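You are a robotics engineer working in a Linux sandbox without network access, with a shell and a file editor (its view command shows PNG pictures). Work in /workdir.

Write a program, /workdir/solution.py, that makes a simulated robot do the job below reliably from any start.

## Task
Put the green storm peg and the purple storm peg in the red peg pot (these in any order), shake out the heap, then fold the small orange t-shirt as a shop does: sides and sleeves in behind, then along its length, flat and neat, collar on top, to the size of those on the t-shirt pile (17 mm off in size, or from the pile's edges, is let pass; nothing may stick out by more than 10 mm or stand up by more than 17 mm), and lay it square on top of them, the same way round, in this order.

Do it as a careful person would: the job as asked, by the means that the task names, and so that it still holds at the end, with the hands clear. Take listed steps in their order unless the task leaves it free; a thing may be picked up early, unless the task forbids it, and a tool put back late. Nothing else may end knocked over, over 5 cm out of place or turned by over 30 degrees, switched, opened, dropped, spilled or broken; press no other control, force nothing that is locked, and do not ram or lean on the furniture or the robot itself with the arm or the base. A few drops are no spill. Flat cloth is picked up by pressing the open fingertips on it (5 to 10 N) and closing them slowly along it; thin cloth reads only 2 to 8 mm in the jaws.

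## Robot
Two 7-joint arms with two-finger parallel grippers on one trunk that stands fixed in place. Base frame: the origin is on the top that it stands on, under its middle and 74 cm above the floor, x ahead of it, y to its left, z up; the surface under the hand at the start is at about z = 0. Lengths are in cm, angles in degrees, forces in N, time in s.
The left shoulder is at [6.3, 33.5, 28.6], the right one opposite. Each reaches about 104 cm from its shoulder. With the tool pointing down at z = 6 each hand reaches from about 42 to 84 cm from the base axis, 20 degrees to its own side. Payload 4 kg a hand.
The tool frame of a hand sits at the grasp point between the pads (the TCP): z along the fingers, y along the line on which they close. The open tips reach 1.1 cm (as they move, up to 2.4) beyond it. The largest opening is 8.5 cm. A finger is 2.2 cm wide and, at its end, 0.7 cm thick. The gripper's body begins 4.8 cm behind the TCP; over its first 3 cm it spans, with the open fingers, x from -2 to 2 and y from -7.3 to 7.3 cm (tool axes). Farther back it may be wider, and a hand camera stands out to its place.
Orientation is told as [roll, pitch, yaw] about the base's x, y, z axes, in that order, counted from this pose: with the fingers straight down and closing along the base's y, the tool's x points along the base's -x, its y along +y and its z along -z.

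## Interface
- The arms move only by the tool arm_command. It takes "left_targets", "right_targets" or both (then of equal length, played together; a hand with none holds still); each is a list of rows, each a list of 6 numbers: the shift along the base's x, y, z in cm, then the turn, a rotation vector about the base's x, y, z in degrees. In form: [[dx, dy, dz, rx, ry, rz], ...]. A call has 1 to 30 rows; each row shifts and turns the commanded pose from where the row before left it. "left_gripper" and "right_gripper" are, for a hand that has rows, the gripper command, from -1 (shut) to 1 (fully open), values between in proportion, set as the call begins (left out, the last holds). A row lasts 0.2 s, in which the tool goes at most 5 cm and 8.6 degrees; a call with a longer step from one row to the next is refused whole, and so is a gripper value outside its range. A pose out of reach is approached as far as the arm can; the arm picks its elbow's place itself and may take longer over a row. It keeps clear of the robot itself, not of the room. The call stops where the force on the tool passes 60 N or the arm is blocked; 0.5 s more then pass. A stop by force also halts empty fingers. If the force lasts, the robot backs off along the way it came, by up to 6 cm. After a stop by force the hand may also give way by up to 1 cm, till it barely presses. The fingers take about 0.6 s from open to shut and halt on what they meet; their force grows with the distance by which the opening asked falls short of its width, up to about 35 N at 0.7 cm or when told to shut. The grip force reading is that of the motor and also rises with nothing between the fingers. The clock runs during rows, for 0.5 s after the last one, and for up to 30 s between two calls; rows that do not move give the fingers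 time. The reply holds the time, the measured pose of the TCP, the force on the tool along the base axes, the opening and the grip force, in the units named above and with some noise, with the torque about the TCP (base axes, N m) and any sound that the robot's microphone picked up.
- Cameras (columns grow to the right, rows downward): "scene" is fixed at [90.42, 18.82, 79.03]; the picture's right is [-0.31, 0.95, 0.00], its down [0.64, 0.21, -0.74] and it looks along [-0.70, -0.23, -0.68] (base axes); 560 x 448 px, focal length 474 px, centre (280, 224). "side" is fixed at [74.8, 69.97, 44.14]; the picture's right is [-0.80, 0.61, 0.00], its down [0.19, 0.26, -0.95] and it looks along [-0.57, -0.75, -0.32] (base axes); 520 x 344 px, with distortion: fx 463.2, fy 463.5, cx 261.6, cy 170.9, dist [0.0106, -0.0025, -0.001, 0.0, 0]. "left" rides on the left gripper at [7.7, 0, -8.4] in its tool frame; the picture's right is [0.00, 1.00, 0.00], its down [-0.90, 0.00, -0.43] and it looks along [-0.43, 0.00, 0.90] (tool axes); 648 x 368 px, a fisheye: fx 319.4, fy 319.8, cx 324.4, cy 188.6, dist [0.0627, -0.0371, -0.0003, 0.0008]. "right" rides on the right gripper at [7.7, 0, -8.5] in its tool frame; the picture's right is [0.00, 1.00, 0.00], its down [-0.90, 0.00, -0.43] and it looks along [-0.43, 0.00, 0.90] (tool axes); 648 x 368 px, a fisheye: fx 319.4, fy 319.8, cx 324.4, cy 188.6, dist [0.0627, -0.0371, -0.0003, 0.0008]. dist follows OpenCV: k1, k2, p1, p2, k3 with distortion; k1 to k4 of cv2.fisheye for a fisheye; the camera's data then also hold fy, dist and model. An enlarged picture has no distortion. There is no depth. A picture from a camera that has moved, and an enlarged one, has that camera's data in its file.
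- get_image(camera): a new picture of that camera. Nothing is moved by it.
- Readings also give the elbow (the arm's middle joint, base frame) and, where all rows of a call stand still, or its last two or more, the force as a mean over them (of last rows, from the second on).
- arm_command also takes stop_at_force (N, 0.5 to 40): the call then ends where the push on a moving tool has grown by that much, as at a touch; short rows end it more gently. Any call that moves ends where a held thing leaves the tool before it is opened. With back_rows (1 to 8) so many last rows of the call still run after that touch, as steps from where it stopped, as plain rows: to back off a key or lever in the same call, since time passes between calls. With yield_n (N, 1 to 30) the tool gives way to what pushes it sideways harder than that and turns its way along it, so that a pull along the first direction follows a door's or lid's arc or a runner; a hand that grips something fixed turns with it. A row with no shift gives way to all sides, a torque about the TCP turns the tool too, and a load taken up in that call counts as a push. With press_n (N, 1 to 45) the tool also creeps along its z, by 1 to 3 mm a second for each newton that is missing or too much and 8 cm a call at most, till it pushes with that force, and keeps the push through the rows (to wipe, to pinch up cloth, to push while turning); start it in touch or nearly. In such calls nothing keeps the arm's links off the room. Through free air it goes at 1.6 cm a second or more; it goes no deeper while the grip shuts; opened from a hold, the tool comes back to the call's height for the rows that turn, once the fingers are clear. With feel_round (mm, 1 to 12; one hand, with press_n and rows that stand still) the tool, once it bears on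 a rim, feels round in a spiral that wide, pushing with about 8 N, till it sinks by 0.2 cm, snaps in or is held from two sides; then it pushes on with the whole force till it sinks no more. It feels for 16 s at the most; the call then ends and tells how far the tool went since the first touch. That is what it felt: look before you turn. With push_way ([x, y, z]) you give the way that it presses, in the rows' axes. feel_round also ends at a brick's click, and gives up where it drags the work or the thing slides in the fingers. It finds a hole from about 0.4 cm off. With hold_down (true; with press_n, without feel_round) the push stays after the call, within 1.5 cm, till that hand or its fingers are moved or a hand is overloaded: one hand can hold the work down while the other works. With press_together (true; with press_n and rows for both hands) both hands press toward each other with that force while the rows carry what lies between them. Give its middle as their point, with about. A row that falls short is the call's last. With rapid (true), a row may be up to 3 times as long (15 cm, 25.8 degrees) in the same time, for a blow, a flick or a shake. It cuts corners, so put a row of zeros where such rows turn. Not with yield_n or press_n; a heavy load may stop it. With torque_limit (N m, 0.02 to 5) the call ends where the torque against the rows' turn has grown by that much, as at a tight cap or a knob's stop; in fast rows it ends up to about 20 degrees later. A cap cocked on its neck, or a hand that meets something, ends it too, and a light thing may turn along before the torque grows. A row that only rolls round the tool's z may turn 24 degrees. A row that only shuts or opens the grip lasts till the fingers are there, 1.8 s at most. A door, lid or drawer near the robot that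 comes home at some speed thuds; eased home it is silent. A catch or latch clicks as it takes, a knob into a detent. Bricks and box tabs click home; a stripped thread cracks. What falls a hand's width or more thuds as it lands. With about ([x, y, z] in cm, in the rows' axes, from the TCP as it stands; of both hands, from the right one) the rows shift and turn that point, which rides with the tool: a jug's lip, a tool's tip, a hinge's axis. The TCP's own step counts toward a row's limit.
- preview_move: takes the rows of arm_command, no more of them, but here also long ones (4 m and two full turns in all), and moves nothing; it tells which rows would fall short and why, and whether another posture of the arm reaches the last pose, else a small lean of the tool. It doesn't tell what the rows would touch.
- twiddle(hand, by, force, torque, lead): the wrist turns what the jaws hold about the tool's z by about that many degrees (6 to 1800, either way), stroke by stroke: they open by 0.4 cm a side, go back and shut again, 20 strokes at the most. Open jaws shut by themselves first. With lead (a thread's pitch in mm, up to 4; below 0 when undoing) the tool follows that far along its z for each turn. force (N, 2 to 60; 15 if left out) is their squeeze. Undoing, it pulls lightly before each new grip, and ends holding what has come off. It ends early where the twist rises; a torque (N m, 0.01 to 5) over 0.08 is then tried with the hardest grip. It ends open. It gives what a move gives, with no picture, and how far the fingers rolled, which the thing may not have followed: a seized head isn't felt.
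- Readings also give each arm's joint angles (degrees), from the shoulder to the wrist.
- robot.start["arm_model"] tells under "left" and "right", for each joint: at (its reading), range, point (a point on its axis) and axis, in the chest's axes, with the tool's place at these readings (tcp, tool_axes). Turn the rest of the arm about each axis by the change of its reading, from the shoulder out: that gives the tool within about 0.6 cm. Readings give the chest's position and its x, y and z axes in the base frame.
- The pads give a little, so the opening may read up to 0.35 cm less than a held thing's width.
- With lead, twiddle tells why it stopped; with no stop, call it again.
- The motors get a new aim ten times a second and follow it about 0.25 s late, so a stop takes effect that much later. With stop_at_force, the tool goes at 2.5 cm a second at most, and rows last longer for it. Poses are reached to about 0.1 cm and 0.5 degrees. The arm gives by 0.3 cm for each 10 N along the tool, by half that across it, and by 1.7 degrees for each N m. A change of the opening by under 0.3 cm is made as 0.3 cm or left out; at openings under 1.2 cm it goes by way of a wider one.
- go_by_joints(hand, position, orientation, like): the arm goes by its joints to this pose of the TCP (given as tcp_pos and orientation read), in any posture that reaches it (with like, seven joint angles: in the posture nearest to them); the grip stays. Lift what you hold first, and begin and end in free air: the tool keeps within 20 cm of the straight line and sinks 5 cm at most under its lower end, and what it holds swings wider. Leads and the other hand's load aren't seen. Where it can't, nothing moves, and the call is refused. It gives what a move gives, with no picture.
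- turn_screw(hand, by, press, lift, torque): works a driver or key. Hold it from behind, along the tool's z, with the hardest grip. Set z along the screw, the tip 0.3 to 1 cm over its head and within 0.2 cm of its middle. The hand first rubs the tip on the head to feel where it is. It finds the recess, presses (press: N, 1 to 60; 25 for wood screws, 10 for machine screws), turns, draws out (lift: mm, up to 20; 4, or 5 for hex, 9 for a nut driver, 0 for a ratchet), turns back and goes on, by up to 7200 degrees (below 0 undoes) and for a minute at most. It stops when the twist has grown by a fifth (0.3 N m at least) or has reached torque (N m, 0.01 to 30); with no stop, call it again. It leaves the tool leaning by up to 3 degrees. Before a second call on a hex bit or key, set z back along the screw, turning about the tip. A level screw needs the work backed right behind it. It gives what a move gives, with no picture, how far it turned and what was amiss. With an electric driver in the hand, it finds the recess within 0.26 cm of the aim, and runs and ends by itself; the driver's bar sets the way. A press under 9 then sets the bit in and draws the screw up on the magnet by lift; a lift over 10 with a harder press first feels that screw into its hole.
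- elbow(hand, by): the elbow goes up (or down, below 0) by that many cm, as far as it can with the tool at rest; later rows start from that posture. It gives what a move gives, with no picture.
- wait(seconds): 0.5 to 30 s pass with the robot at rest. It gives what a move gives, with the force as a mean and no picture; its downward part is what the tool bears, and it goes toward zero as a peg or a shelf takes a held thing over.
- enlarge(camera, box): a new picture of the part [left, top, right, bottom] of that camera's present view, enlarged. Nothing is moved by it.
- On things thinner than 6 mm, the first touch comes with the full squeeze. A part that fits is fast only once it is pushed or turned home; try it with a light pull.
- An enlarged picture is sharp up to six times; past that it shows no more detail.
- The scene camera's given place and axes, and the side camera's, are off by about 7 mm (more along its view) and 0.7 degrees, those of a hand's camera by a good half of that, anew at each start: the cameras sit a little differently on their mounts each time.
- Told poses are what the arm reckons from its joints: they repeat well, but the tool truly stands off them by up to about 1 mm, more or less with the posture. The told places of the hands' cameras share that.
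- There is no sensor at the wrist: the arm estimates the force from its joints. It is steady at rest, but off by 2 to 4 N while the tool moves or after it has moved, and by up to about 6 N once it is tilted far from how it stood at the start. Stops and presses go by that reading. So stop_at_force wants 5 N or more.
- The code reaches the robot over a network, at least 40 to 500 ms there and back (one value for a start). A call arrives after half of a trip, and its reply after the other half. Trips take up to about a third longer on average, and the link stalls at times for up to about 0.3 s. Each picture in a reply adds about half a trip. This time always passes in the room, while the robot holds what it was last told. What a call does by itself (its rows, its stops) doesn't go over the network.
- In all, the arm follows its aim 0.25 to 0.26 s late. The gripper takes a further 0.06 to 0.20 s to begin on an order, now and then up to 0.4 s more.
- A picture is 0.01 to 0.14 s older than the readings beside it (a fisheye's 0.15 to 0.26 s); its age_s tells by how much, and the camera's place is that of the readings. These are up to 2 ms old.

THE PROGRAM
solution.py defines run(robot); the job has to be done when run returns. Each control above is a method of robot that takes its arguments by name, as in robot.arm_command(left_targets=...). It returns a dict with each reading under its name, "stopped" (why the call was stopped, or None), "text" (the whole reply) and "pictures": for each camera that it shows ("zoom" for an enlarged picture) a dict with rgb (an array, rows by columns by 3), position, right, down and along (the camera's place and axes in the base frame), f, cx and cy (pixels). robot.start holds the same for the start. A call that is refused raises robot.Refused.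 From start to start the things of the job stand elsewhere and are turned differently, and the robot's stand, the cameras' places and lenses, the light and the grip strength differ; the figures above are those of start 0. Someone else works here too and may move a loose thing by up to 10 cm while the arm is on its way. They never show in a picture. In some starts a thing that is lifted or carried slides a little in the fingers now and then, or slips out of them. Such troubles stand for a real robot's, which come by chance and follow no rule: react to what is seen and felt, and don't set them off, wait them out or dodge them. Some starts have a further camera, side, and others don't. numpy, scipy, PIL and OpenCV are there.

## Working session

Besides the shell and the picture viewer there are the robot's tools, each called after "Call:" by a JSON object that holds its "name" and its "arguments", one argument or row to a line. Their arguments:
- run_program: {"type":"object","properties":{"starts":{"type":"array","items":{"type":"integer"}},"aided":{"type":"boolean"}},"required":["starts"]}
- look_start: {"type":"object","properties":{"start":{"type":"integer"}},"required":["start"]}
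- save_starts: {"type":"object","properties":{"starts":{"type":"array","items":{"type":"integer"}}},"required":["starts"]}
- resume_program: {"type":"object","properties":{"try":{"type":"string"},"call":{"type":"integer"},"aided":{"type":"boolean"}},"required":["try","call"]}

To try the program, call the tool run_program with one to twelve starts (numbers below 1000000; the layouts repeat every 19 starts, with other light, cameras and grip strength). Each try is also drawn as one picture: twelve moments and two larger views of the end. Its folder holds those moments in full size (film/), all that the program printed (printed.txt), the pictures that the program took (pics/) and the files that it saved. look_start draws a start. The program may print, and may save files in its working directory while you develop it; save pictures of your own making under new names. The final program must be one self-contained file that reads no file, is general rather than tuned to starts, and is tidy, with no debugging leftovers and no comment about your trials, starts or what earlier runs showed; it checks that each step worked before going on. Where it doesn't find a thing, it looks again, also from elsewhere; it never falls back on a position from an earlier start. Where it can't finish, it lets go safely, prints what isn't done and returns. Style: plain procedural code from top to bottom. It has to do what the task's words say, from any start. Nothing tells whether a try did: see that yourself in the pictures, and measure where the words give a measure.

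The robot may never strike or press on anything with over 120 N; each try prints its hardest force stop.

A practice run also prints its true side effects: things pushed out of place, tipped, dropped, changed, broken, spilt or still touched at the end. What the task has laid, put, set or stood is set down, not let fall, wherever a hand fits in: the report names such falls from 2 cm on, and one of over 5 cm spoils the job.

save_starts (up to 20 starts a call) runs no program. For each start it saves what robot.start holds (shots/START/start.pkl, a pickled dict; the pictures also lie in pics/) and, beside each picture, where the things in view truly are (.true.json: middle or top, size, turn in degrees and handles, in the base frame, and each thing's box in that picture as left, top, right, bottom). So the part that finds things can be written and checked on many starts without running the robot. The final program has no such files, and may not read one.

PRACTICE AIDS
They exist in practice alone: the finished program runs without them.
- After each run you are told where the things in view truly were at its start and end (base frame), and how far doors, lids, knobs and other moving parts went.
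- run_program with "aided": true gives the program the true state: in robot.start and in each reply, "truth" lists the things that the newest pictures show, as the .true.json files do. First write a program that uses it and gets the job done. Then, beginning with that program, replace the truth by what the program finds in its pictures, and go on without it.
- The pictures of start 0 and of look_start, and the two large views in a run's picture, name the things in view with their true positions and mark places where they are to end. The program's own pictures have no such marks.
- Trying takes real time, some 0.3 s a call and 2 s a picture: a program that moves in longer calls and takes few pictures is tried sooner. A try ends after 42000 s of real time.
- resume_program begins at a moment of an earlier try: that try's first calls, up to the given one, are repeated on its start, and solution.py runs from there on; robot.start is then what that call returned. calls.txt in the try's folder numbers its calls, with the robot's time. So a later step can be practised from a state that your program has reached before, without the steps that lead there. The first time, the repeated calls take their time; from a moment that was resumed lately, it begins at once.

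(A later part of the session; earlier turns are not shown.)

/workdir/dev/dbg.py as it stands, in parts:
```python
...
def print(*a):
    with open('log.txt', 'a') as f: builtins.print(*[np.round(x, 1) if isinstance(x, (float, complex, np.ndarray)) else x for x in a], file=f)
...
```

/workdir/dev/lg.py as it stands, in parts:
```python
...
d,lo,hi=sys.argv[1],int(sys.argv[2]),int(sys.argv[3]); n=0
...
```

View /tmp/a.png

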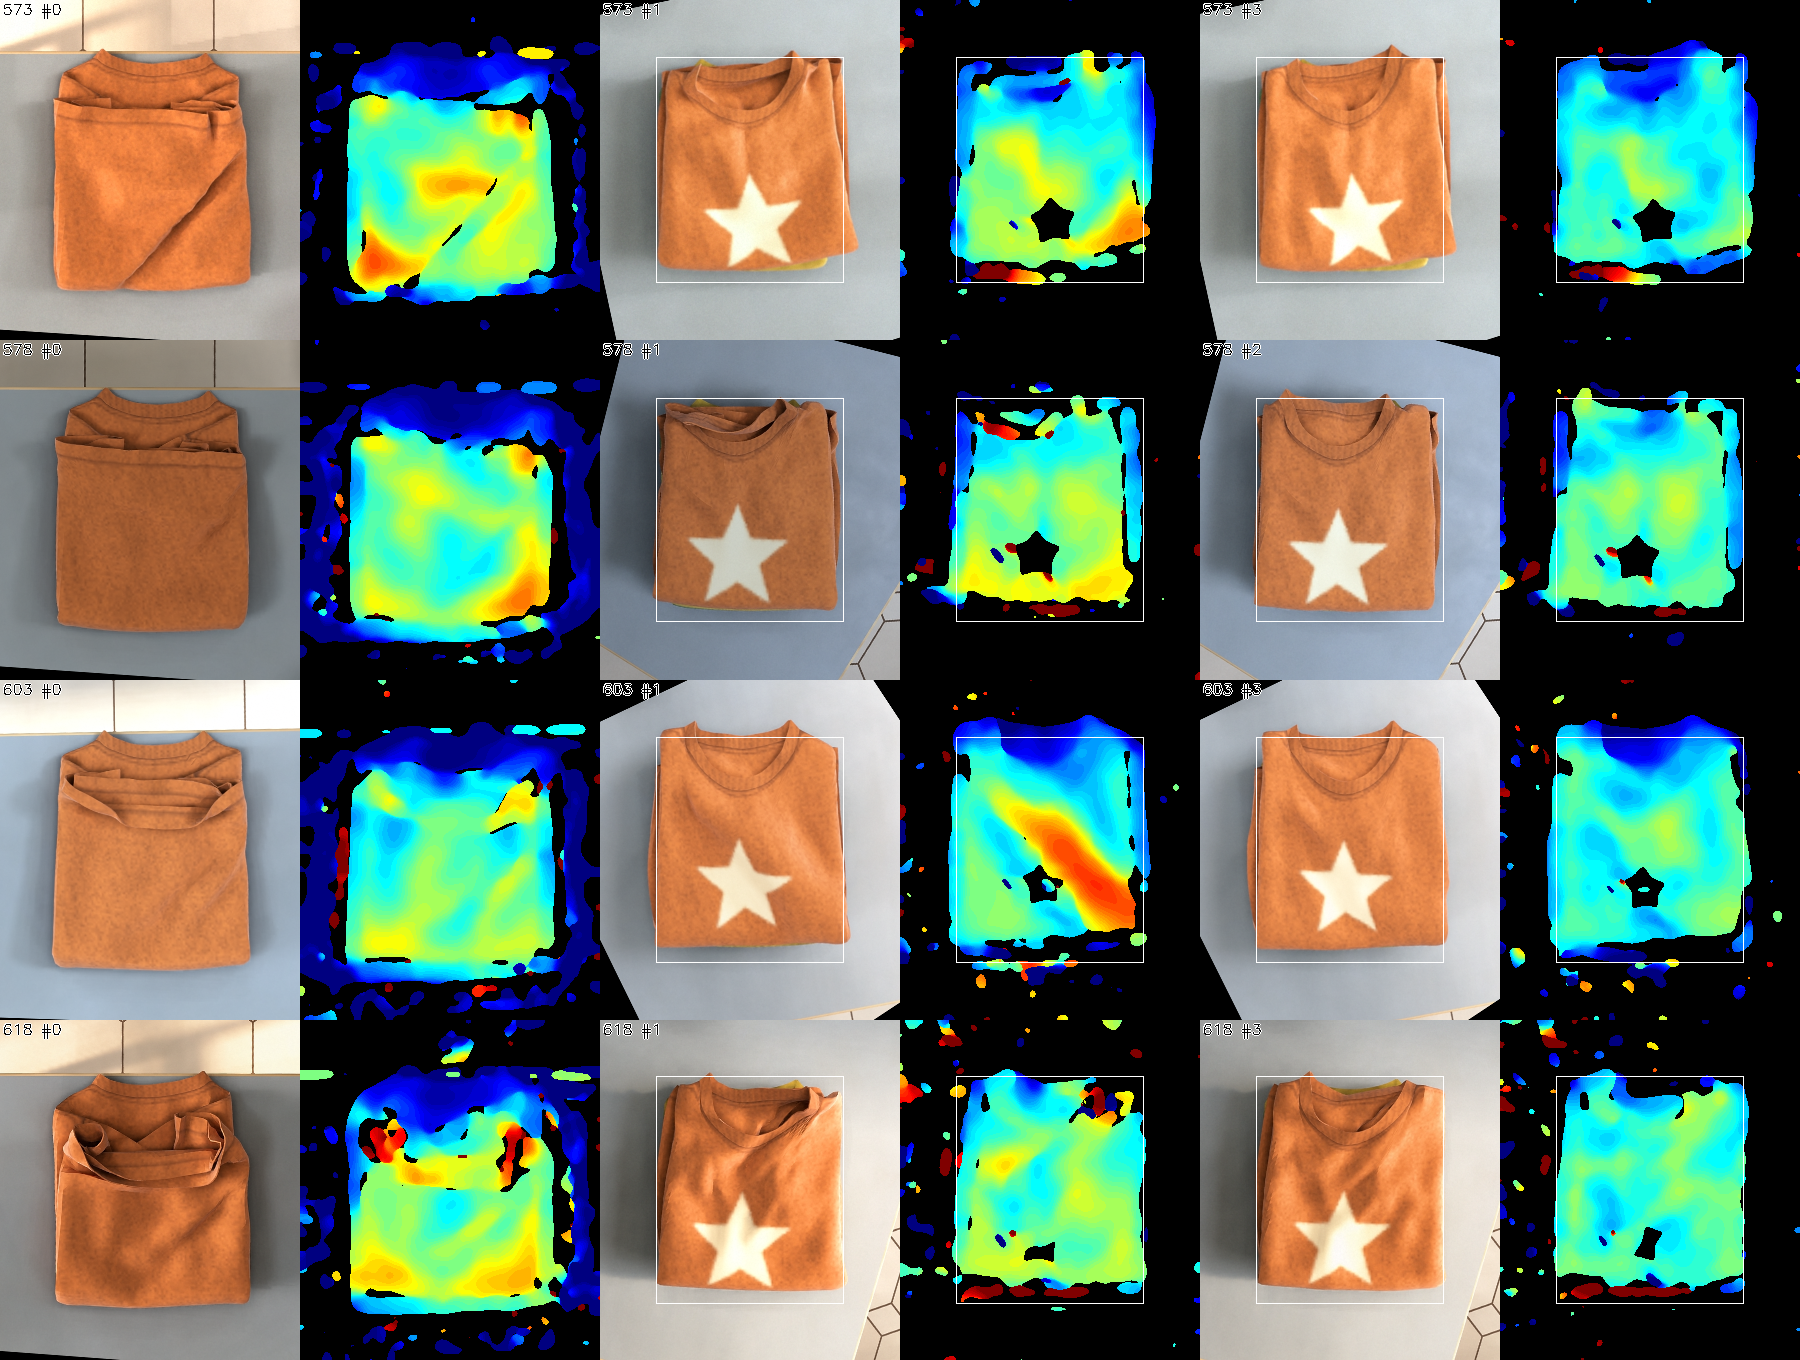

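View /tmp/b.png

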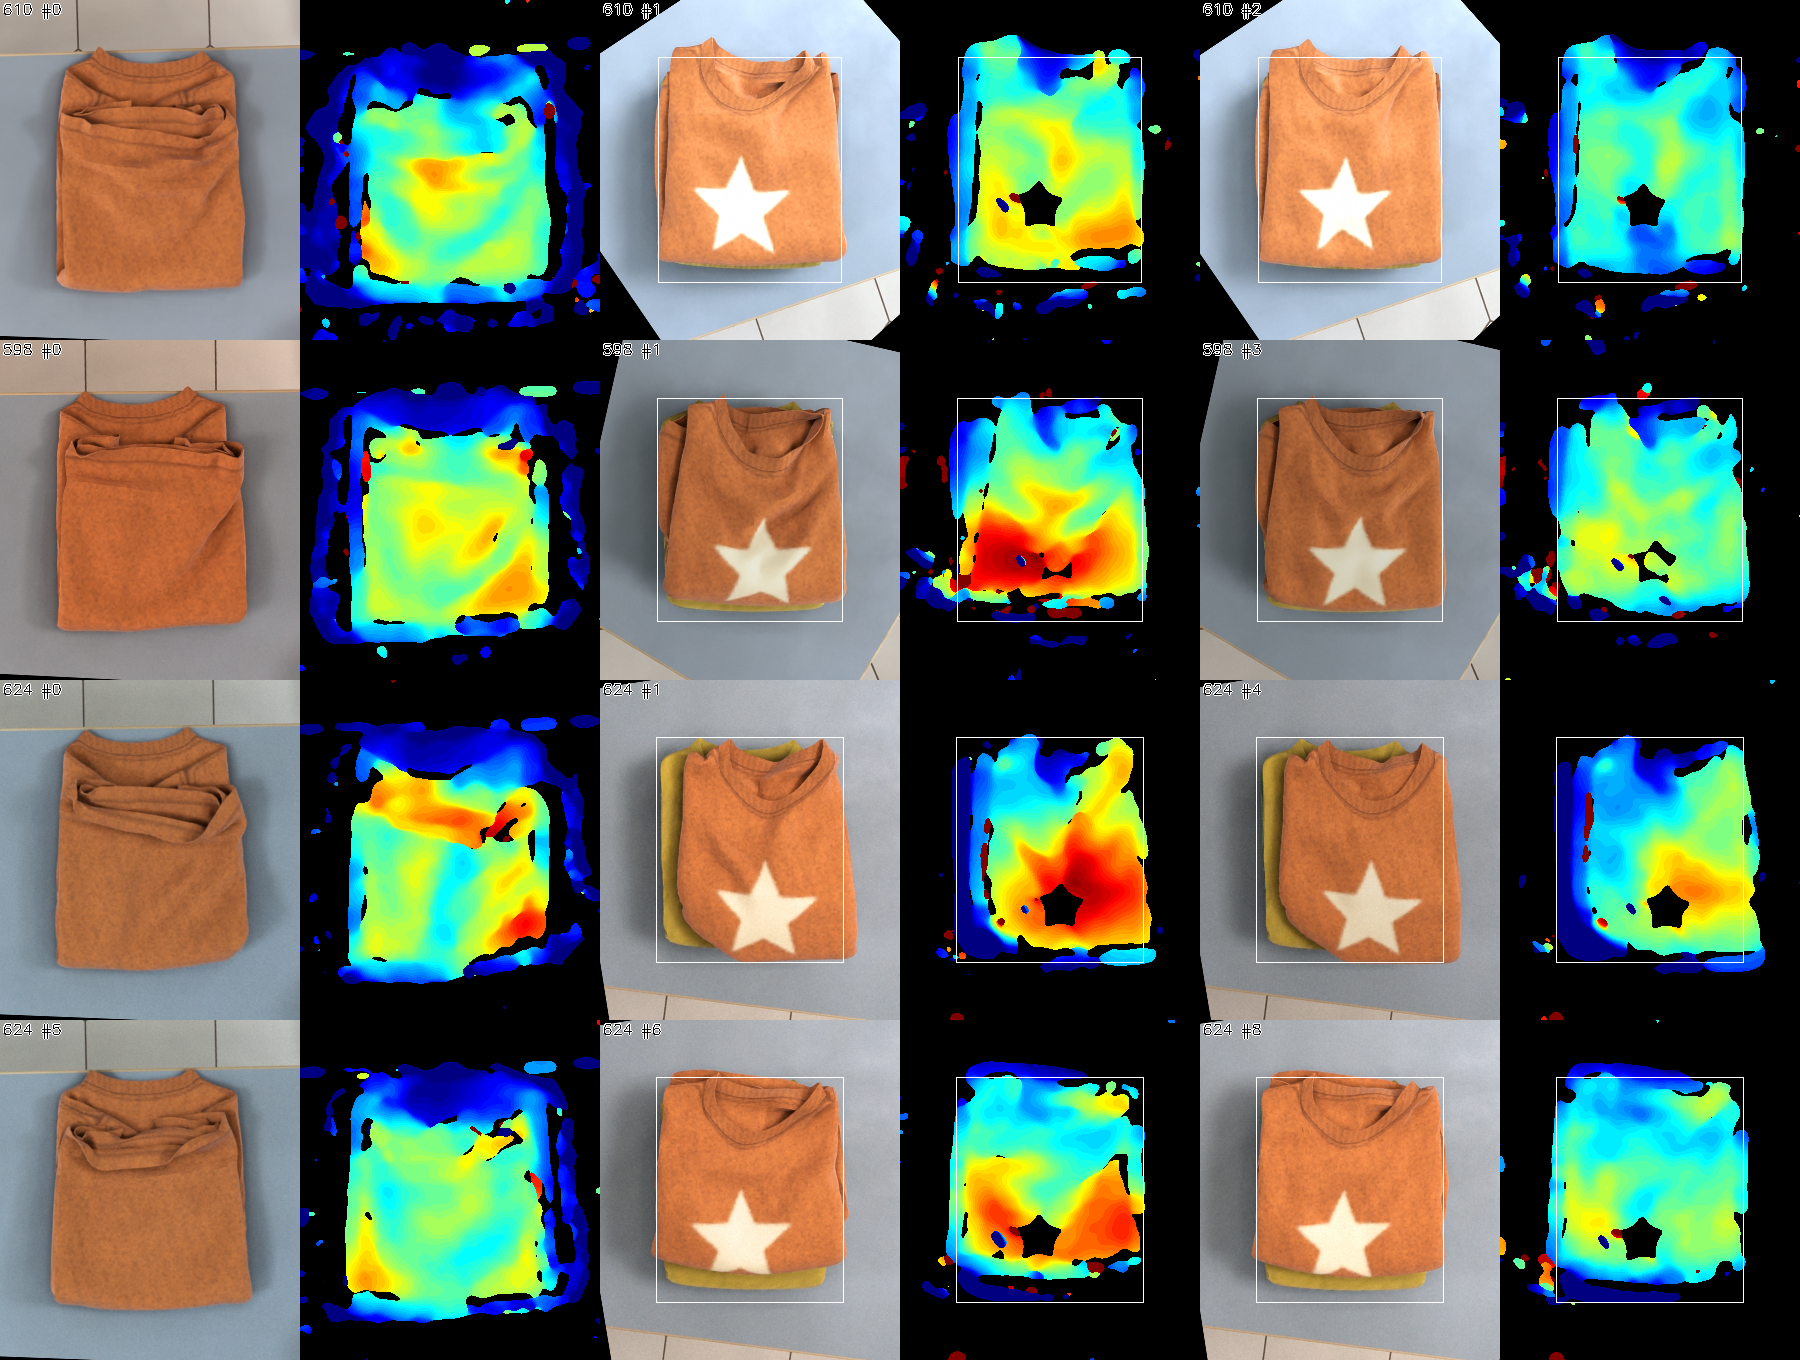

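View /tmp/c.png

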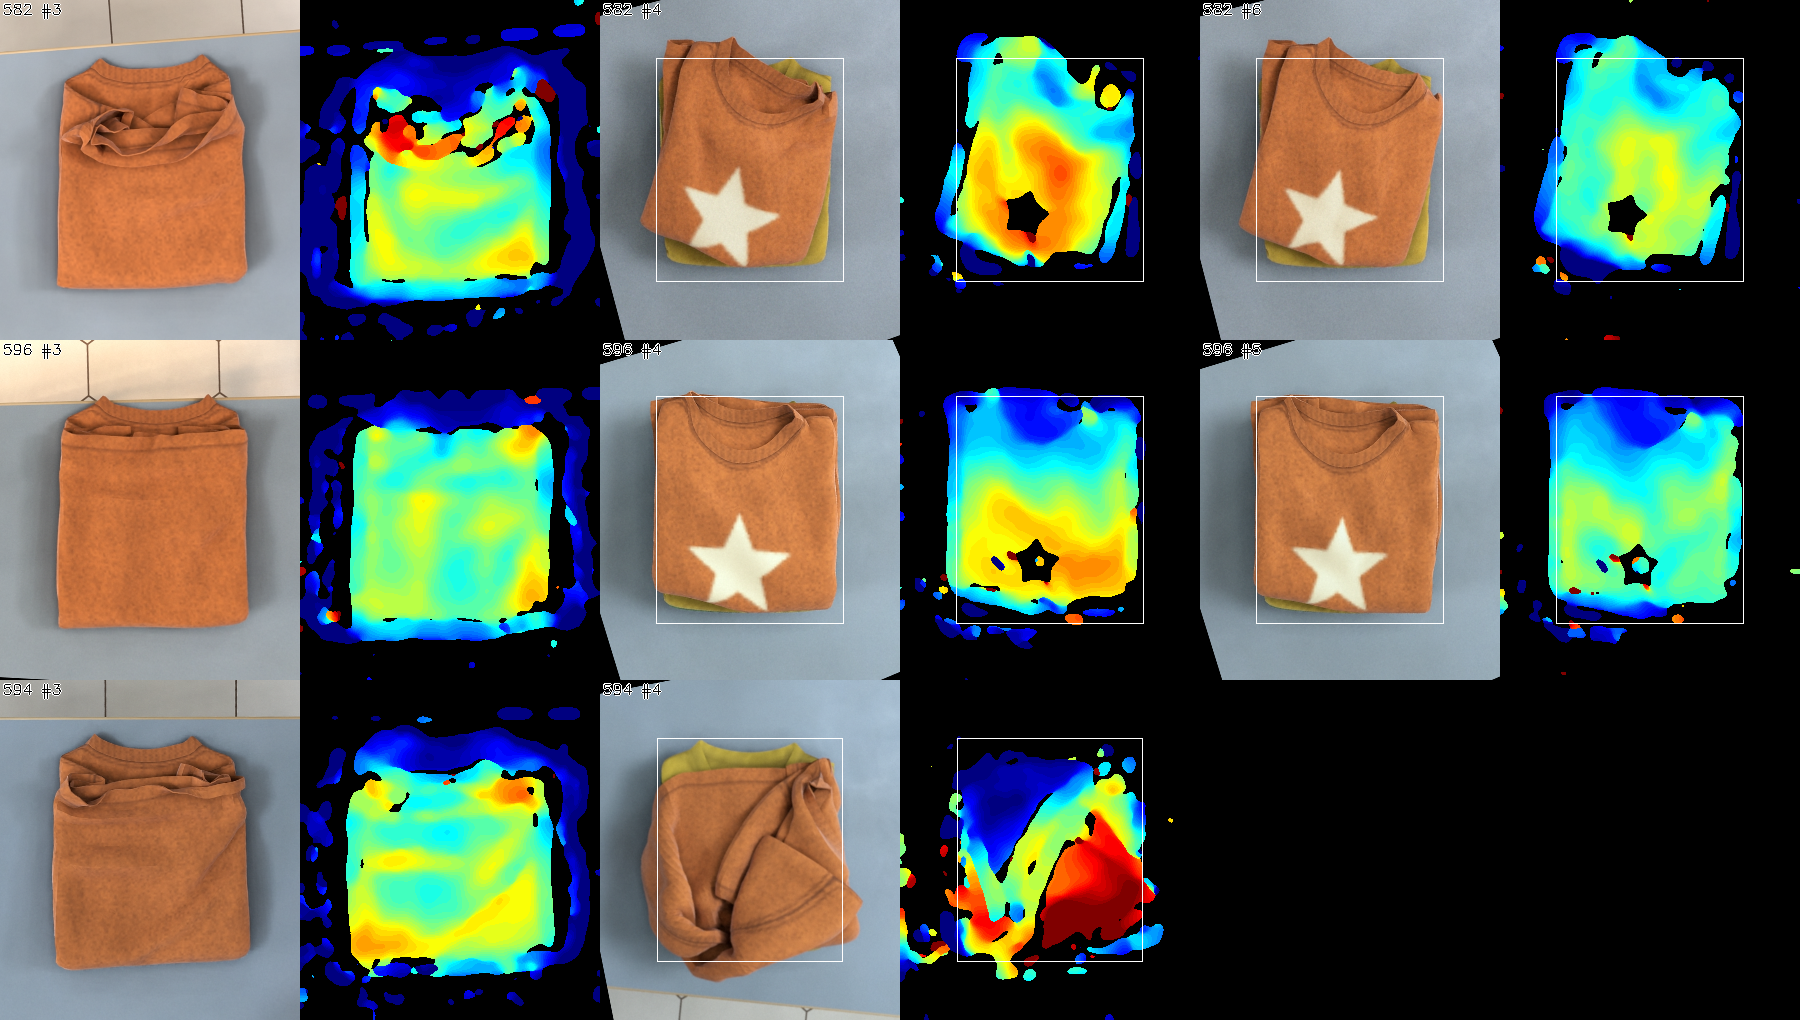

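```bash
cd /workdir/dev; cat lg.py sm.py mont.py; grep -n -E "pot \[" ../runs/019_start626/log.txt | awk '{print $1,$2,$3,$4,$5,$6,$7}' | awk '{k=$5 $6; if(k!=p) print; p=k}'; grep -n -E "STATE|^neck|^span|Trying|missed|not right|^bites|^fit" ../runs/019_start626/log.txt | cut -c1-420
```

```text
import sys,re
d,lo,hi=sys.argv[1],int(sys.argv[2]),int(sys.argv[3]); n=0
for l in open(f'/workdir/runs/{d}/log.txt'):
    m=re.match(r'(\d+) ',l)
    if m: n=int(m[1])
    if lo<=n<=hi and '/snap ' not in l and 'glance' not in l:
        l=re.sub(r' real \d+| t [\d.]+','',l.rstrip()); l=re.sub(r'stopped in.*?(got|one)\b','STOP',l); l=re.sub(r'^(\d+) (\w+/)*(\w+/\w+)',r'\1 \3',l)
        if len(sys.argv)<5: l=re.sub(r' q\[[^]]*\]','',l)
        print(re.sub(' +',' ',l).replace(', ',',')[:240])
"""summary of a run's log: notes, setbacks, stops"""
import sys,re,glob
for d in sys.argv[1:]:
  for f in sorted(glob.glob(f'/workdir/runs/{d}*/log.txt')):
    print('####',f.split('/')[-2]); last=''; on=False
    for l in open(f):
        l=l.rstrip()
        if l.startswith('left out'): on=True
        if re.match(r'\d+ ',l):
            last=l.split()[0]
            if on and ('reach' in l or ('stopped' in l and 'shake_out/move' not in l)): print('  !',re.sub(r' F\[[^]]*\]| real \d+','',l)[:330])
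        elif not l.startswith(("{'edge","  ")): print(last,l[:200])
import sys, cv2, numpy as np, os
def mont(files, out, cols=3, scale=1.0, labels=None):
    ims=[]
    for i,f in enumerate(files):
        im=cv2.imread(f) if isinstance(f,str) else f.copy()
        if scale!=1: im=cv2.resize(im,None,fx=scale,fy=scale,interpolation=cv2.INTER_AREA if scale<1 else cv2.INTER_CUBIC)
        t=labels[i] if labels else (os.path.basename(f)[:-4] if isinstance(f,str) else '')
        cv2.putText(im,t,(4,14),0,.45,(0,0,0),3); cv2.putText(im,t,(4,14),0,.45,(255,255,255),1)
        ims.append(im)
    rows=[]
    for i in range(0,len(ims),cols):
        r=ims[i:i+cols]; h=max(a.shape[0] for a in r)
        rows.append(np.hstack([np.pad(a,((0,h-a.shape[0]),(0,2),(0,0))) for a in r]))
    w=max(r.shape[1] for r in rows)
    cv2.imwrite(out,np.vstack([np.pad(r,((0,2),(0,w-r.shape[1]),(0,0))) for r in rows]))
if __name__=='__main__':
    mont(sys.argv[3:],'/workdir/v/a.png',int(sys.argv[1]),float(sys.argv[2]))
5:4 survey/picture left pot [29.3, -33.6] 0
189:171 fold_side/fold_over/release/snap scene pot [25.2, -2.6] 1
192:174 fold_sides/look/look/picture right pot [26.1, -3.7] 4
202:181 fold_side/fold_over/release/snap scene pot [26.1, -3.6] 3
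206:185 fold_hem/look/look/picture right pot [25.4, -4.2] 4
236:210 shelve_shirt/spread/shake_out/picture left pot [25.0, -3.7] 0
61:STATE {'edge': np.float64(57.9), 'pile': ((40.57467269897461+37.261863708496094j), np.complex128(-0.985897647940416-0.16734941824086366j), 22.195724105834962, 18.640962219238283), 'pot': np.complex128(29.55103350610194-33.47428342096201j), 'green': ((44.882755279541016-28.106897354125977j), np.complex128(-0.37139190104954706+0.928476201006145j), 6.499335289001465), 'purple': ((39.123077392578125-30.115388870239258
98:span 51.9 40.9
106:neck (44.3-7.7j) -45.8 5.7
129:fit (57.4+1.7j) -0.6 area 1381.5 miss [0.4 0.8 3.6 4.9]
130:neck (55.6+0.3j) -0.8 8.3
153:fit (57.8+1.4j) -0.7 area 1429.4 miss [0.6 0.9 3.8 5.4]
154:neck (56.5+0j) -0.6 6.6
177:fit (58.2+1.8j) 0.1 area 1482.0 miss [0.6 0.9 1.2 1.4]
178:bites (-13.7+21.5j) (-42.4+14.5j) [8.4 8.6]
183:missed right
194:fit (56.9+1.6j) -2.3 miss [0.4 0.8 1.7 3.3]
196:bites (-13.7+21.4j) (-41.9+14.5j) [ 9.9 10.5]
215:The shirt is not right: a place on the shirt is out of reach
224:STATE {'edge': np.float64(57.9), 'pile': ((40.57793426513672+37.25477981567383j), np.complex128(-0.9861187618403174-0.16604152356118443j), 22.190219497680665, 18.649734115600587), 'pot': np.complex128(25.025260822854776-3.7415992781923793j), 'green': ((44.882755279541016-28.106897354125977j), np.complex128(-0.37139190104954706+0.928476201006145j), 6.499335289001465), 'purple': ((39.123077392578125-30.115388870239
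262:span 47.2 37.0
265:Trying again: the cloth was lost or held up on the way
304:span 47.6 38.0
313:neck (36.9+27.9j) 91.2 17.0
314:Trying again: the shirt's neck does not show
351:span 46.4 37.5
359:neck (32.1+2.1j) -98.5 19.1
360:Trying again: the shirt's neck does not show
397:span 46.7 38.7
406:neck (39+4.1j) -85.9 17.8
407:Trying again: the shirt's neck does not show
408:The shirt is not right: the shirt would not lie flat
```

View /workdir/runs/019_start626/film.png

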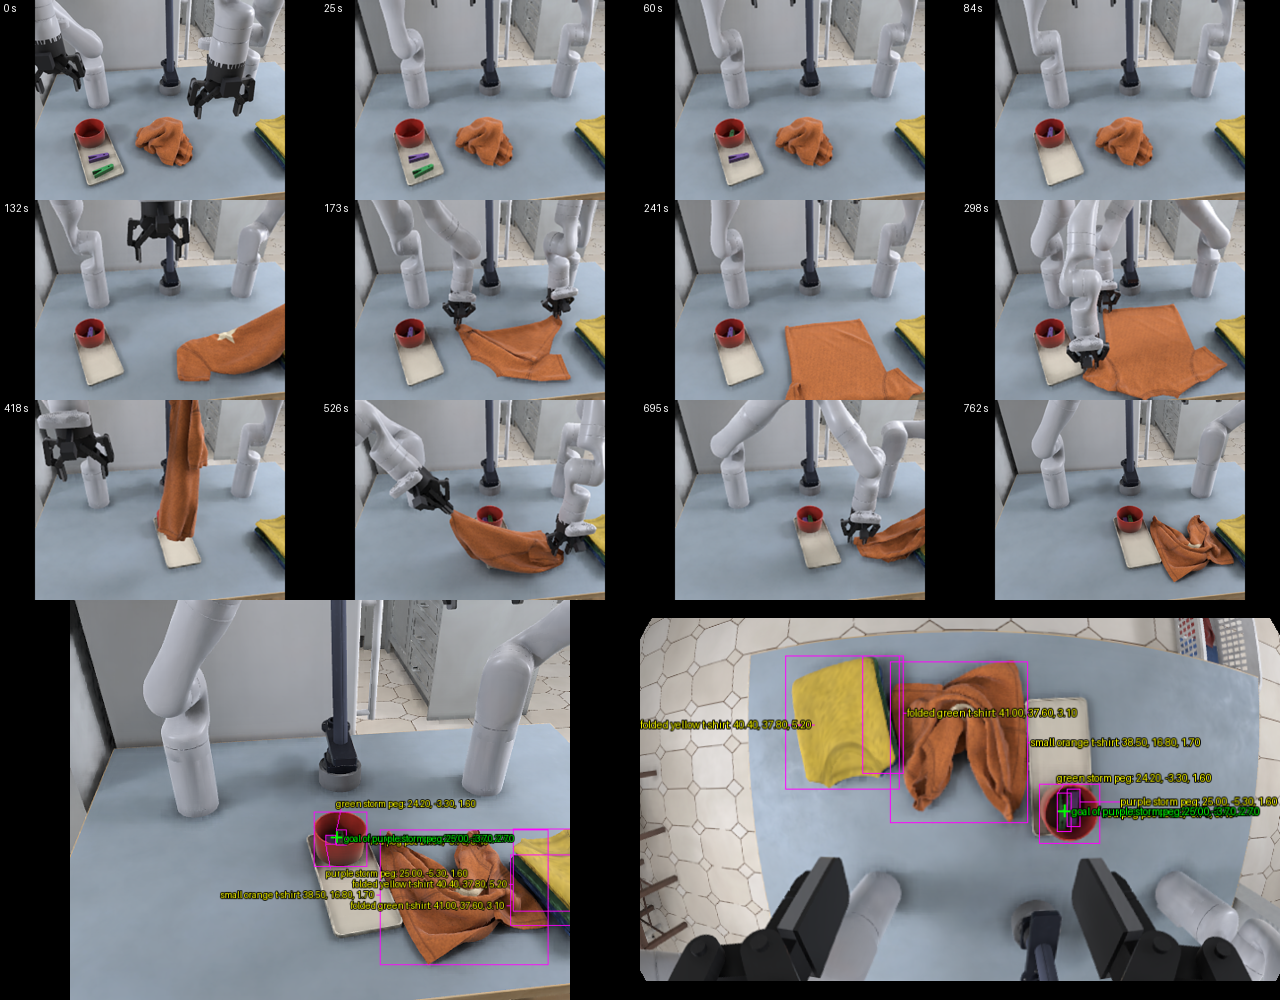

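```bash
cd /workdir/dev; python3 lg.py 019_start626 160 175; grep STATE ../runs/019_start626/log.txt | head -1 | cut -c400-800; python3 - <<'E'
import re,glob
for f in sorted(glob.glob('/workdir/runs/019*/log.txt')):
    for l in open(f):
        if l.startswith('STATE'):
            g=lambda k: round(float(re.search(r"'%s': (?:np.float64\()?(-?[\d.]+)"%k,l)[1]),1)
            print(f[18:26],'edge',g('edge'),'left',g('left'),'right',g('right'),'gap',round(g('left')-g('right'),1))
E
ls ../runs/019_start626/pics | sed -n 75,100p
```

```text
160 look/picture right pot [29.3,-33.6] 0 pile [40.5,37.3,5.2] 99.0 own [[14.6,-13.5,1.4],[14.2,17.6,0.3],[49.1,25.2,0.9],[48.7,-21.7,1.0]] neck [56.7,0.9,0.2] open 1.0 top 1.6
fit (58.2+1.8j) 0.1 area 1482.0 miss [0.6 0.9 1.2 1.4]
bites (-13.7+21.5j) (-42.4+14.5j) [8.4 8.6]
163 come_down/move L[15.9,-12.8,0.7,180.2,-0.1,-0.1] w3.0 F[1,1,1] R[44.5,-19.7,1,180,0.2,-0.1] w3.08 F[-1,0,7]
164 come_down/grip L[15.9,-12.9,0.3,180.2,-0.1,-0.1] w3.04 F[1,2,7] R[44.5,-19.7,1,180.1,0.2,-0.1] w3.04 F[-1,1,7]
165 pinch/grip L[16,-12.9,0.4,180.3,0,0.0] w0.24 F[1,3,6] R[44.6,-19.8,1.1,180,0.4,-0.1] w0.0 F[0,1,6]
missed right
167 come_down/move R[44.5,-19.8,0.8,180.2,-0.2,-0.0] w4.56 F[1,0,1]
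168 come_down/grip R[44.6,-19.8,0.2,180.2,-0.1,-0.2] w4.6 F[-2,0,9]
169 pinch/grip R[44.7,-19.7,0.5,180,0.2,0.1] w0.48 F[2,-1,7]
170 carry/move L[15.8,-2.5,1.3,180.3,-0.1,-0.0] w0.24 F[2,1,2] R[43.6,4.1,1.6,181.1,-0.4,-0.1] w0.48 F[2,-1,2]
172 release/move L[15.7,1.9,13.2,180.3,-0.1,-0.0] w3.04 F[0,1,0] R[43.4,8.6,13.3,180.4,-0.1,-0.0] w2.95 F[-1,1,-1]
174 look/picture right pot [26.1,-3.7] 4 pile [40.5,37.3,5.2] 99.0 own [[16.1,-3.7,0.8],[14.0,18.8,0.3],[49.3,25.3,0.8],[47.5,7.4,1.3]] neck [53.2,-0.4,0.2] open 0.6 top 3.9
fit (56.9+1.6j) -2.3 miss [0.4 0.8 1.7 3.3]
side -1 [9.7 8.4 8.9 8.9 4. 4. 7. ]
bites (-13.7+21.4j) (-41.9+14.5j) [ 9.9 10.5]
30.115388870239258j), np.complex128(-0.19611685730239695+0.980580531257801j), 6.393385887145996), 'left': np.float64(26.215602546576406), 'right': np.float64(-22.0), 'mid': np.float64(2.107801273288203)} {'left': [0.206, 0.272, 0.049, -0.629, -0.124, -0.097], 'right': [-0.04, 0.0, 0.861, 0.299, 0.101, 0.155]}
start570 edge 58.3 left 37.1 right -24.4 gap 61.5
start570 edge 58.3 left 37.0 right -24.4 gap 61.4
start573 edge 52.9 left 37.4 right -20.4 gap 57.8
start578 edge 53.3 left 39.5 right -20.0 gap 59.5
start582 edge 58.5 left 32.7 right -28.2 gap 60.9
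start582 edge 58.5 left 32.7 right -27.2 gap 59.9
start594 edge 58.3 left 32.1 right -17.6 gap 49.7
start594 edge 58.3 left 32.1 right -17.6 gap 49.7
start596 edge 53.3 left 40.4 right -23.5 gap 63.9
start596 edge 53.3 left 40.1 right -23.8 gap 63.9
start598 edge 53.3 left 37.3 right -21.1 gap 58.4
start598 edge 53.3 left 37.4 right -21.1 gap 58.5
start603 edge 53.1 left 30.7 right -26.6 gap 57.3
start610 edge 53.1 left 36.8 right -18.2 gap 55.0
start618 edge 53.1 left 33.3 right -28.1 gap 61.4
start624 edge 53.1 left 40.3 right -19.0 gap 59.3
start624 edge 53.1 left 40.5 right -19.0 gap 59.5
start626 edge 57.9 left 26.2 right -22.0 gap 48.2
start626 edge 57.9 left 26.2 right 2.0 gap 24.2
125_zoom.json
125_zoom.png
135_zoom.json
135_zoom.png
139_right.json
139_right.png
140_zoom.json
140_zoom.png
148_right.json
148_right.png
149_zoom.json
149_zoom.png
158_zoom.json
158_zoom.png
162_right.json
162_right.png
163_zoom.json
163_zoom.png
171_right.json
171_right.png
172_zoom.json
172_zoom.png
181_zoom.json
181_zoom.png
184_right.json
184_right.png
```

```bash
cd /workdir/dev; for s in 573 578 598 610 596 594 570 582 603 618 624; do echo "== $s"; grep -E "^[0-9]+ .*fold_hem/pinch|^strip" ../runs/019_start$s/log.txt | sed -E 's/ q\[[^]]*\]//g; s/ t [0-9.]+ real [0-9]+//; s/^[0-9]+ .*fold_hem\/pinch\///; s/ +/ /g' | grep -v "come_down/move" | cut -c1-170; done
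```

```text
== 573
strip [9.5 9.6] [9.3 9. ] length 44.4 19.2 (-43.1+7j) (-42.1-6.4j) 42.9 42.2
come_down/grip L[11.6,8.1,0.6,247.8,-0.1,1.1] w4.0 F[0,0,2] R[12.2,-5.2,0.6,107.5,0,0.0] w4.0 F[-1,0,2]
come_down/grip L[11.7,8.1,0.4,247.7,0,1.1] w4.0 F[0,0,4] R[12.2,-5.1,0.3,107.5,0.2,0.1] w4.0 F[0,0,5]
grip L[11.8,8,0.5,247.7,0.2,0.8] w0.28 F[1,-1,7] R[12.2,-5,0.5,107.4,-0.1,0.3] w0.37 F[0,2,5]
== 578
strip [8.9 9. ] [8.9 9. ] length 44.0 18.2 (-42.8+6.4j) (-42.3-6.4j) 42.7 43.0
come_down/grip L[11.7,7.7,0.5,247.3,0,-0.2] w4.08 F[2,1,1] R[12,-4.8,0.4,107.8,-0,0.1] w3.96 F[1,-1,4]
come_down/grip L[11.5,7.4,0.4,247,-0.1,-0.8] w4.08 F[1,0,3] R[12,-4.8,0.3,107.7,0.1,0.1] w4.0 F[1,-2,7]
come_down/grip L[11.5,7.3,0.3,246.9,-0,-1.1] w4.08 F[0,1,7] R[12,-4.8,0.3,107.7,0.1,0.1] w4.0 F[1,-2,6]
grip L[11.8,7.6,0.5,247.1,0.1,-0.6] w0.32 F[2,-1,8] R[12,-4.6,0.5,107.7,0.2,0.4] w0.36 F[2,1,5]
== 598
strip [8.8 9.4] [9.2 9.2] length 44.2 18.6 (-43.2+6.8j) (-42.2-6.6j) 43.4 42.5
come_down/grip L[11.4,7.9,0.7,249.3,0.1,-0.0] w4.03 F[0,-2,3] R[12.3,-5.6,0.6,108.8,0,-0.3] w4.08 F[0,-1,3]
come_down/grip L[11.5,7.9,0.4,249.4,0.1,-0.0] w4.03 F[0,-1,4] R[12.3,-5.6,0.4,108.8,0.1,-0.3] w4.08 F[0,0,5]
come_down/grip L[11.4,7.9,0.3,249.3,0.2,-0.1] w4.03 F[0,-1,6] R[12.3,-5.6,0.4,108.8,0.2,-0.3] w4.08 F[0,0,6]
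grip L[11.5,7.8,0.5,249.4,0.2,-0.2] w0.32 F[0,-3,7] R[12.4,-5.5,0.5,108.8,0.4,0.0] w0.35 F[-1,3,5]
== 610
strip [9. 9.] [9. 8.9] length 44.1 18.2 (-42.8+6.4j) (-42.2-6.3j) 42.5 42.2
come_down/grip L[12,7.3,0.3,247.1,0.1,-0.3] w4.0 F[0,0,5] R[11.9,-5.3,0.4,106.9,0,-0.1] w3.97 F[1,2,5]
grip L[12.2,7.2,0.5,246.9,0.3,-0.4] w0.35 F[2,-1,6] R[11.9,-5.2,0.5,106.8,-0.2,0.3] w0.4 F[1,3,6]
== 596
strip [9.3 9.3] [9.2 9.2] length 44.2 19.0 (-42.1+6.7j) (-43-6.6j) 42.3 43.2
come_down/grip L[12.2,6.9,0.4,250.6,-0.2,-0.2] w4.0 F[2,0,2] R[11.5,-6.2,0.4,110.4,0.1,0.3] w3.96 F[1,0,4]
come_down/grip L[12.1,6.7,0.3,250.5,-0.2,-0.7] w4.0 F[1,1,6] R[11.5,-6.2,0.4,110.4,0.2,0.3] w4.0 F[1,-1,6]
grip L[12.5,6.8,0.5,250.6,0.1,-0.6] w0.33 F[4,-1,9] R[11.6,-6,0.5,110.4,0.4,0.6] w0.33 F[2,0,8]
strip [9.1 9. ] [9.2 9.2] length 44.2 18.5 (-43.1+6.4j) (-42.4-6.6j) 43.3 43.3
come_down/grip L[12.1,8.8,0.4,248.7,-0.2,1.6] w4.03 F[1,1,4] R[12.6,-4.1,0.3,108.8,0.1,0.3] w4.07 F[0,-1,6]
come_down/grip L[12.2,8.8,0.4,248.8,-0.1,1.5] w4.07 F[2,2,7] R[12.7,-4.1,0.3,108.8,0.3,0.3] w4.07 F[0,-1,8]
grip L[12.3,8.7,0.5,248.9,-0.3,1.8] w0.37 F[4,-1,7] R[12.8,-4,0.5,108.7,0.2,0.8] w0.37 F[2,2,8]
== 594
strip [9.5 9.2] [9.3 9. ] length 44.7 19.1 (-43.4+6.6j) (-41.8-6.4j) 43.6 41.7
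come_down/grip L[14.9,8.6,0.5,246.3,0,0.1] w3.98 F[-1,0,0] R[15.8,-4.5,0.6,106.4,-0,-0.2] w4.02 F[1,-1,2]
come_down/grip L[15,8.5,0.3,246.3,0.3,-0.1] w4.02 F[-1,1,7] R[15.8,-4.5,0.4,106.4,0,-0.1] w4.02 F[2,0,5]
grip L[15.1,8.5,0.5,246.5,0.3,0.1] w0.35 F[1,-1,6] R[16,-4.4,0.5,106.3,0.4,0.2] w0.39 F[4,1,7]
strip [9.3 9.5] [9.1 9.2] length 43.1 19.0 (-41.9+6.9j) (-41.5-6.6j) 42.4 41.4
come_down/grip L[15.4,7.7,0.6,249.8,-0.1,0.3] w3.98 F[-1,0,2] R[15.7,-5.8,0.5,110,0.2,-0.2] w4.02 F[0,1,3]
come_down/grip L[15.3,7.7,0.4,249.8,-0.1,0.1] w3.98 F[-1,0,4] R[15.7,-5.8,0.4,110,0.4,-0.1] w4.02 F[1,0,7]
grip L[15.4,7.6,0.6,249.9,0.4,0.1] w0.35 F[2,0,5] R[15.8,-5.6,0.6,109.9,0.5,0.3] w0.35 F[3,3,7]
== 570
strip [9.2 9.3] [9.4 8.7] length 43.0 18.9 (-41.8+6.7j) (-41.8-6.1j) 41.3 42.3
come_down/grip L[14.5,9.2,0.5,249.8,-0.5,1.0] w4.08 F[2,0,2] R[14.5,-3.6,0.3,109.9,0.1,-0.1] w4.0 F[-1,0,6]
come_down/grip L[14.5,9.1,0.3,249.9,-0.1,0.8] w4.08 F[1,0,7] R[14.5,-3.6,0.3,109.9,0.2,-0.0] w4.0 F[0,-1,7]
grip L[14.6,9,0.5,250,-0,0.5] w0.39 F[1,1,7] R[14.6,-3.5,0.5,109.8,-0.2,0.2] w0.39 F[1,2,9]
== 582
strip [8.8 8.2] [8.9 8.9] length 43.4 17.8 (-42.2+5.6j) (-41.9-6.3j) 41.9 42.9
come_down/grip L[15.9,5.9,0.5,250.1,-0.2,0.2] w3.96 F[0,1,3] R[16.2,-6.1,0.3,109.8,0.2,-0.0] w4.04 F[0,0,3]
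come_down/grip L[15.9,5.8,0.4,250.1,0,0.0] w4.0 F[0,2,6] R[16.1,-6.1,0.3,109.8,0.4,0.0] w4.04 F[0,1,6]
grip L[15.9,5.7,0.5,250.2,0.1,-0.4] w0.48 F[0,1,6] R[16.2,-5.9,0.4,109.8,0.1,0.3] w0.48 F[3,1,7]
strip [8.8 8.9] [8.9 8.7] length 43.9 18.1 (-42.7+6.3j) (-42.3-6.1j) 42.3 43.2
come_down/grip L[15.6,6.6,0.8,248.3,-0,-0.1] w3.96 F[1,0,3] R[15.6,-5.9,0.6,108.4,-0.2,-0.2] w4.0 F[-2,1,3]
come_down/grip L[15.6,6.7,0.4,248.3,-0.1,-0.2] w4.0 F[0,0,4] R[15.6,-5.8,0.3,108.4,0,-0.1] w4.0 F[-1,0,4]
come_down/grip L[15.6,6.7,0.4,248.2,0.1,-0.4] w4.0 F[0,-1,6] R[15.7,-5.8,0.3,108.4,0.1,0.0] w4.0 F[-1,-1,6]
grip L[15.7,6.6,0.5,248,0.1,-0.3] w0.44 F[2,1,7] R[15.7,-5.6,0.4,108.4,0.3,0.4] w0.32 F[2,4,9]
== 603
strip [9.3 9.2] [9.2 9.2] length 44.5 18.7 (-43.3+6.6j) (-42.2-6.6j) 42.8 42.5
come_down/grip L[11.5,7.1,0.3,247.5,0.1,-0.1] w3.99 F[1,0,5] R[12,-6,0.4,107,-0.1,-0.0] w4.03 F[0,1,4]
grip L[11.7,7.1,0.5,247.6,0.1,-0.3] w0.33 F[2,-2,7] R[12.1,-5.9,0.5,107,0,0.2] w0.36 F[1,1,7]
== 618
strip [9.4 9.1] [9.1 9.5] length 44.4 18.8 (-43.2+6.5j) (-42.3-6.9j) 42.8 43.0
come_down/grip L[11.3,6.8,0.7,250.1,0,0.0] w3.96 F[-2,-1,3] R[12.3,-6.6,0.3,110,0,-0.1] w4.03 F[1,0,6]
come_down/grip L[11.3,6.8,0.4,250,0.1,-0.0] w3.96 F[-1,-1,3] R[12.4,-6.5,0.3,110,0.1,-0.1] w4.03 F[0,0,6]
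come_down/grip L[11.4,6.7,0.4,250.1,0.2,-0.1] w4.0 F[0,0,6] R[12.3,-6.5,0.3,110,0.2,0.1] w4.03 F[1,0,8]
grip L[11.5,6.7,0.5,250.2,0.2,-0.2] w0.32 F[0,0,8] R[12.4,-6.4,0.5,110,0.2,0.2] w0.43 F[2,1,7]
== 624
strip [8.6 9.1] [8.9 9. ] length 43.8 18.1 (-42.6+6.5j) (-41.5-6.4j) 43.0 41.6
come_down/grip L[11.3,7.3,0.5,249.6,0,0.0] w4.05 F[1,0,2] R[12.3,-5.5,0.3,109.5,0.3,0.3] w4.08 F[1,0,5]
come_down/grip L[11.3,7.3,0.3,249.5,0.2,-0.2] w4.05 F[0,0,4] R[12.3,-5.5,0.3,109.5,0.4,0.4] w4.08 F[0,0,6]
grip L[11.4,7.2,0.5,249.6,0.1,-0.0] w0.36 F[5,-2,6] R[12.4,-5.3,0.5,109.4,0.4,0.7] w0.36 F[1,3,8]
strip [9.5 9. ] [9.4 8.9] length 43.2 19.0 (-41.6+6.4j) (-42.1-6.3j) 42.4 42.2
come_down/grip L[12.3,7,0.6,249.9,-0.1,0.0] w3.96 F[1,-2,1] R[11.8,-5.5,0.3,110.1,0.1,0.3] w4.11 F[2,0,6]
come_down/grip L[12.3,6.9,0.3,250,0.2,-0.2] w3.99 F[-1,-1,5] R[11.8,-5.5,0.3,110.1,0.2,0.3] w4.11 F[3,-1,7]
grip L[12.4,6.9,0.5,250.3,0.2,-0.2] w0.39 F[3,-4,6] R[11.8,-5.4,0.5,110.1,0.1,0.4] w0.36 F[1,2,7]
```

```bash
cd /workdir/dev; for s in 570 582 596 598 624 594; do echo "== $s"; awk '/not right/{on=1} on' ../runs/019_start$s/log.txt | awk '/^[0-9]+ /{n=$1; next} {print n, $0}' | grep -v STATE | cut -c1-150 | grep -E "span|neck|Trying|fit|missed|tip"; done
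```

```text
== 570
272 span 47.4 39.6
279 neck (22.1+14.8j) 179.3 22.0
279 Trying again: the shirt's neck does not show
315 span 51.3 40.2
322 neck (38.7-5.8j) -44.9 4.3
322 left tip 58 dev 11.3 k 44 (48.7+12.6j) 166.9 [ 76.9 115. ]
322 right tip 42 dev 102.7 k 30 (27.2-13.5j) 146.9 [236.9 245. ]
342 Trying again: the shirt lies on its back
379 span 49.7 38.7
386 neck (38.5+18.5j) 33.4 14.4
386 left tip 48 dev 79.5 k 30 (29.1+29.4j) -156.2 [113.8 115. ]
386 right tip 36 dev 75.2 k 30 (44.7+4.9j) -162.8 [287.2 245. ]
407 fit (47.9+9.9j) 3.7 area 659.7 miss [ 7.3 11.6 12.9 14.6]
407 neck (20.4+20.8j) 142.8 17.9
407 Trying again: the shirt's neck does not show
443 span 47.0 39.1
450 neck (18.3+8.1j) -177.7 10.8
450 Trying again: the shirt's neck does not show
== 582
269 span 51.5 37.6
276 neck (45.6+19.2j) 33.7 4.3
276 left tip 56 dev 11.9 k 39 (31.5+31j) -118.9 [151.1 115. ]
276 right tip 58 dev 8.8 k 44 (51.5-0.9j) -176.2 [273.8 245. ]
297 Trying again: the shirt lies on its back
334 span 51.3 39.8
341 neck (43.4-4.6j) -14.7 13.3
341 left tip 39 dev 138.5 k 30 (42+10j) -162.4 [107.6 115. ]
341 right tip 57 dev 45.4 k 30 (35.8-16.6j) 155.4 [245.4 245. ]
361 fit (58.9+4.7j) -2.8 area 1224.9 miss [1.7 4.2 6.1 7.1]
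361 neck (56.9-1.3j) -22.8 12.6
361 left tip 57 dev 9.2 k 44 (56+19.8j) -164.9 [105.1 115. ]
361 right tip 55 dev 13.2 k 44 (41-14.3j) 115.0 [205. 245.]
384 fit (58.8-1.2j) -1.2 area 1488.6 miss [0.4 0.9 1.1 1.4]
394 fit (58.6-1.5j) -0.8 miss [0.2 0.3 0.4 0.5]
432 missed right
== 596
387 span 49.2 37.1
394 neck (37.9+11.1j) 7.5 22.2
394 Trying again: the shirt's neck does not show
431 span 51.8 40.0
438 neck (39.8-4.4j) -34.9 5.3
438 left tip 59 dev 8.8 k 44 (46.5+15.2j) 173.2 [ 83.2 115. ]
438 right tip 56 dev 19.2 k 44 (23.5-16.9j) 105.9 [195.9 245. ]
458 fit (55.8+1.7j) 0.1 area 1471.1 miss [0.5 0.9 1.4 1.7]
468 fit (55.7+1.6j) 0.9 miss [0.2 0.3 0.4 0.5]
== 598
370 span 52.6 39.9
377 neck (44+13.3j) 22.1 14.6
377 left tip 66 dev 21.4 k 44 (30.5+28.8j) -118.5 [151.5 115. ]
377 right tip 36 dev 74.1 k 30 (47.6-1.2j) -173.7 [276.3 245. ]
399 Trying again: the shirt lies on its back
437 span 47.7 38.2
445 neck (35.3+0.7j) -26.4 20.3
445 Trying again: the shirt's neck does not show
483 span 49.9 37.6
490 neck (32.9+29.7j) 44.2 5.2
490 Trying again: the shirt lies too near to other things
498 missed left
502 missed left
502 Trying again: a pinch missed the cloth
== 624
294 span 52.1 40.3
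301 neck (34.5+23.9j) 41.6 8.3
301 left tip 46 dev 102.9 k 30 (23.2+31.9j) -110.6 [159.4 115. ]
301 right tip 55 dev 14.2 k 44 (43.4+4.8j) -169.9 [280.1 245. ]
323 Trying again: the shirt lies on its back
362 span 47.5 36.9
369 neck (25.6+24.9j) 60.9 22.3
369 Trying again: the shirt's neck does not show
405 span 52.1 41.4
412 neck (36.7+28.7j) 37.0 4.7
412 left tip 49 dev 55.7 k 30 (25.9+37.8j) -115.1 [154.9 115. ]
412 right tip 57 dev 13.1 k 44 (43.7+9j) -174.0 [276. 245.]
433 fit (55.2+7.8j) 0.3 area 1423.7 miss [0.4 0.7 1.  1.5]
448 fit (54.6-0.5j) 0.0 miss [0.1 0.3 0.8 1. ]
== 594
257 span 53.6 41.6
264 neck (44.6+21.5j) 45.3 4.6
264 left tip 50 dev 39.2 k 30 (32.9+28.8j) -103.7 [166.3 115. ]
264 right tip 58 dev 23.4 k 44 (53.7+2.8j) -173.0 [277. 245.]
284 fit (58.6+8.3j) 1.1 area 1436.2 miss [0.3 0.6 1.  1.4]
299 fit (57.9-0.2j) 0.5 miss [0.2 0.4 0.5 0.6]
```

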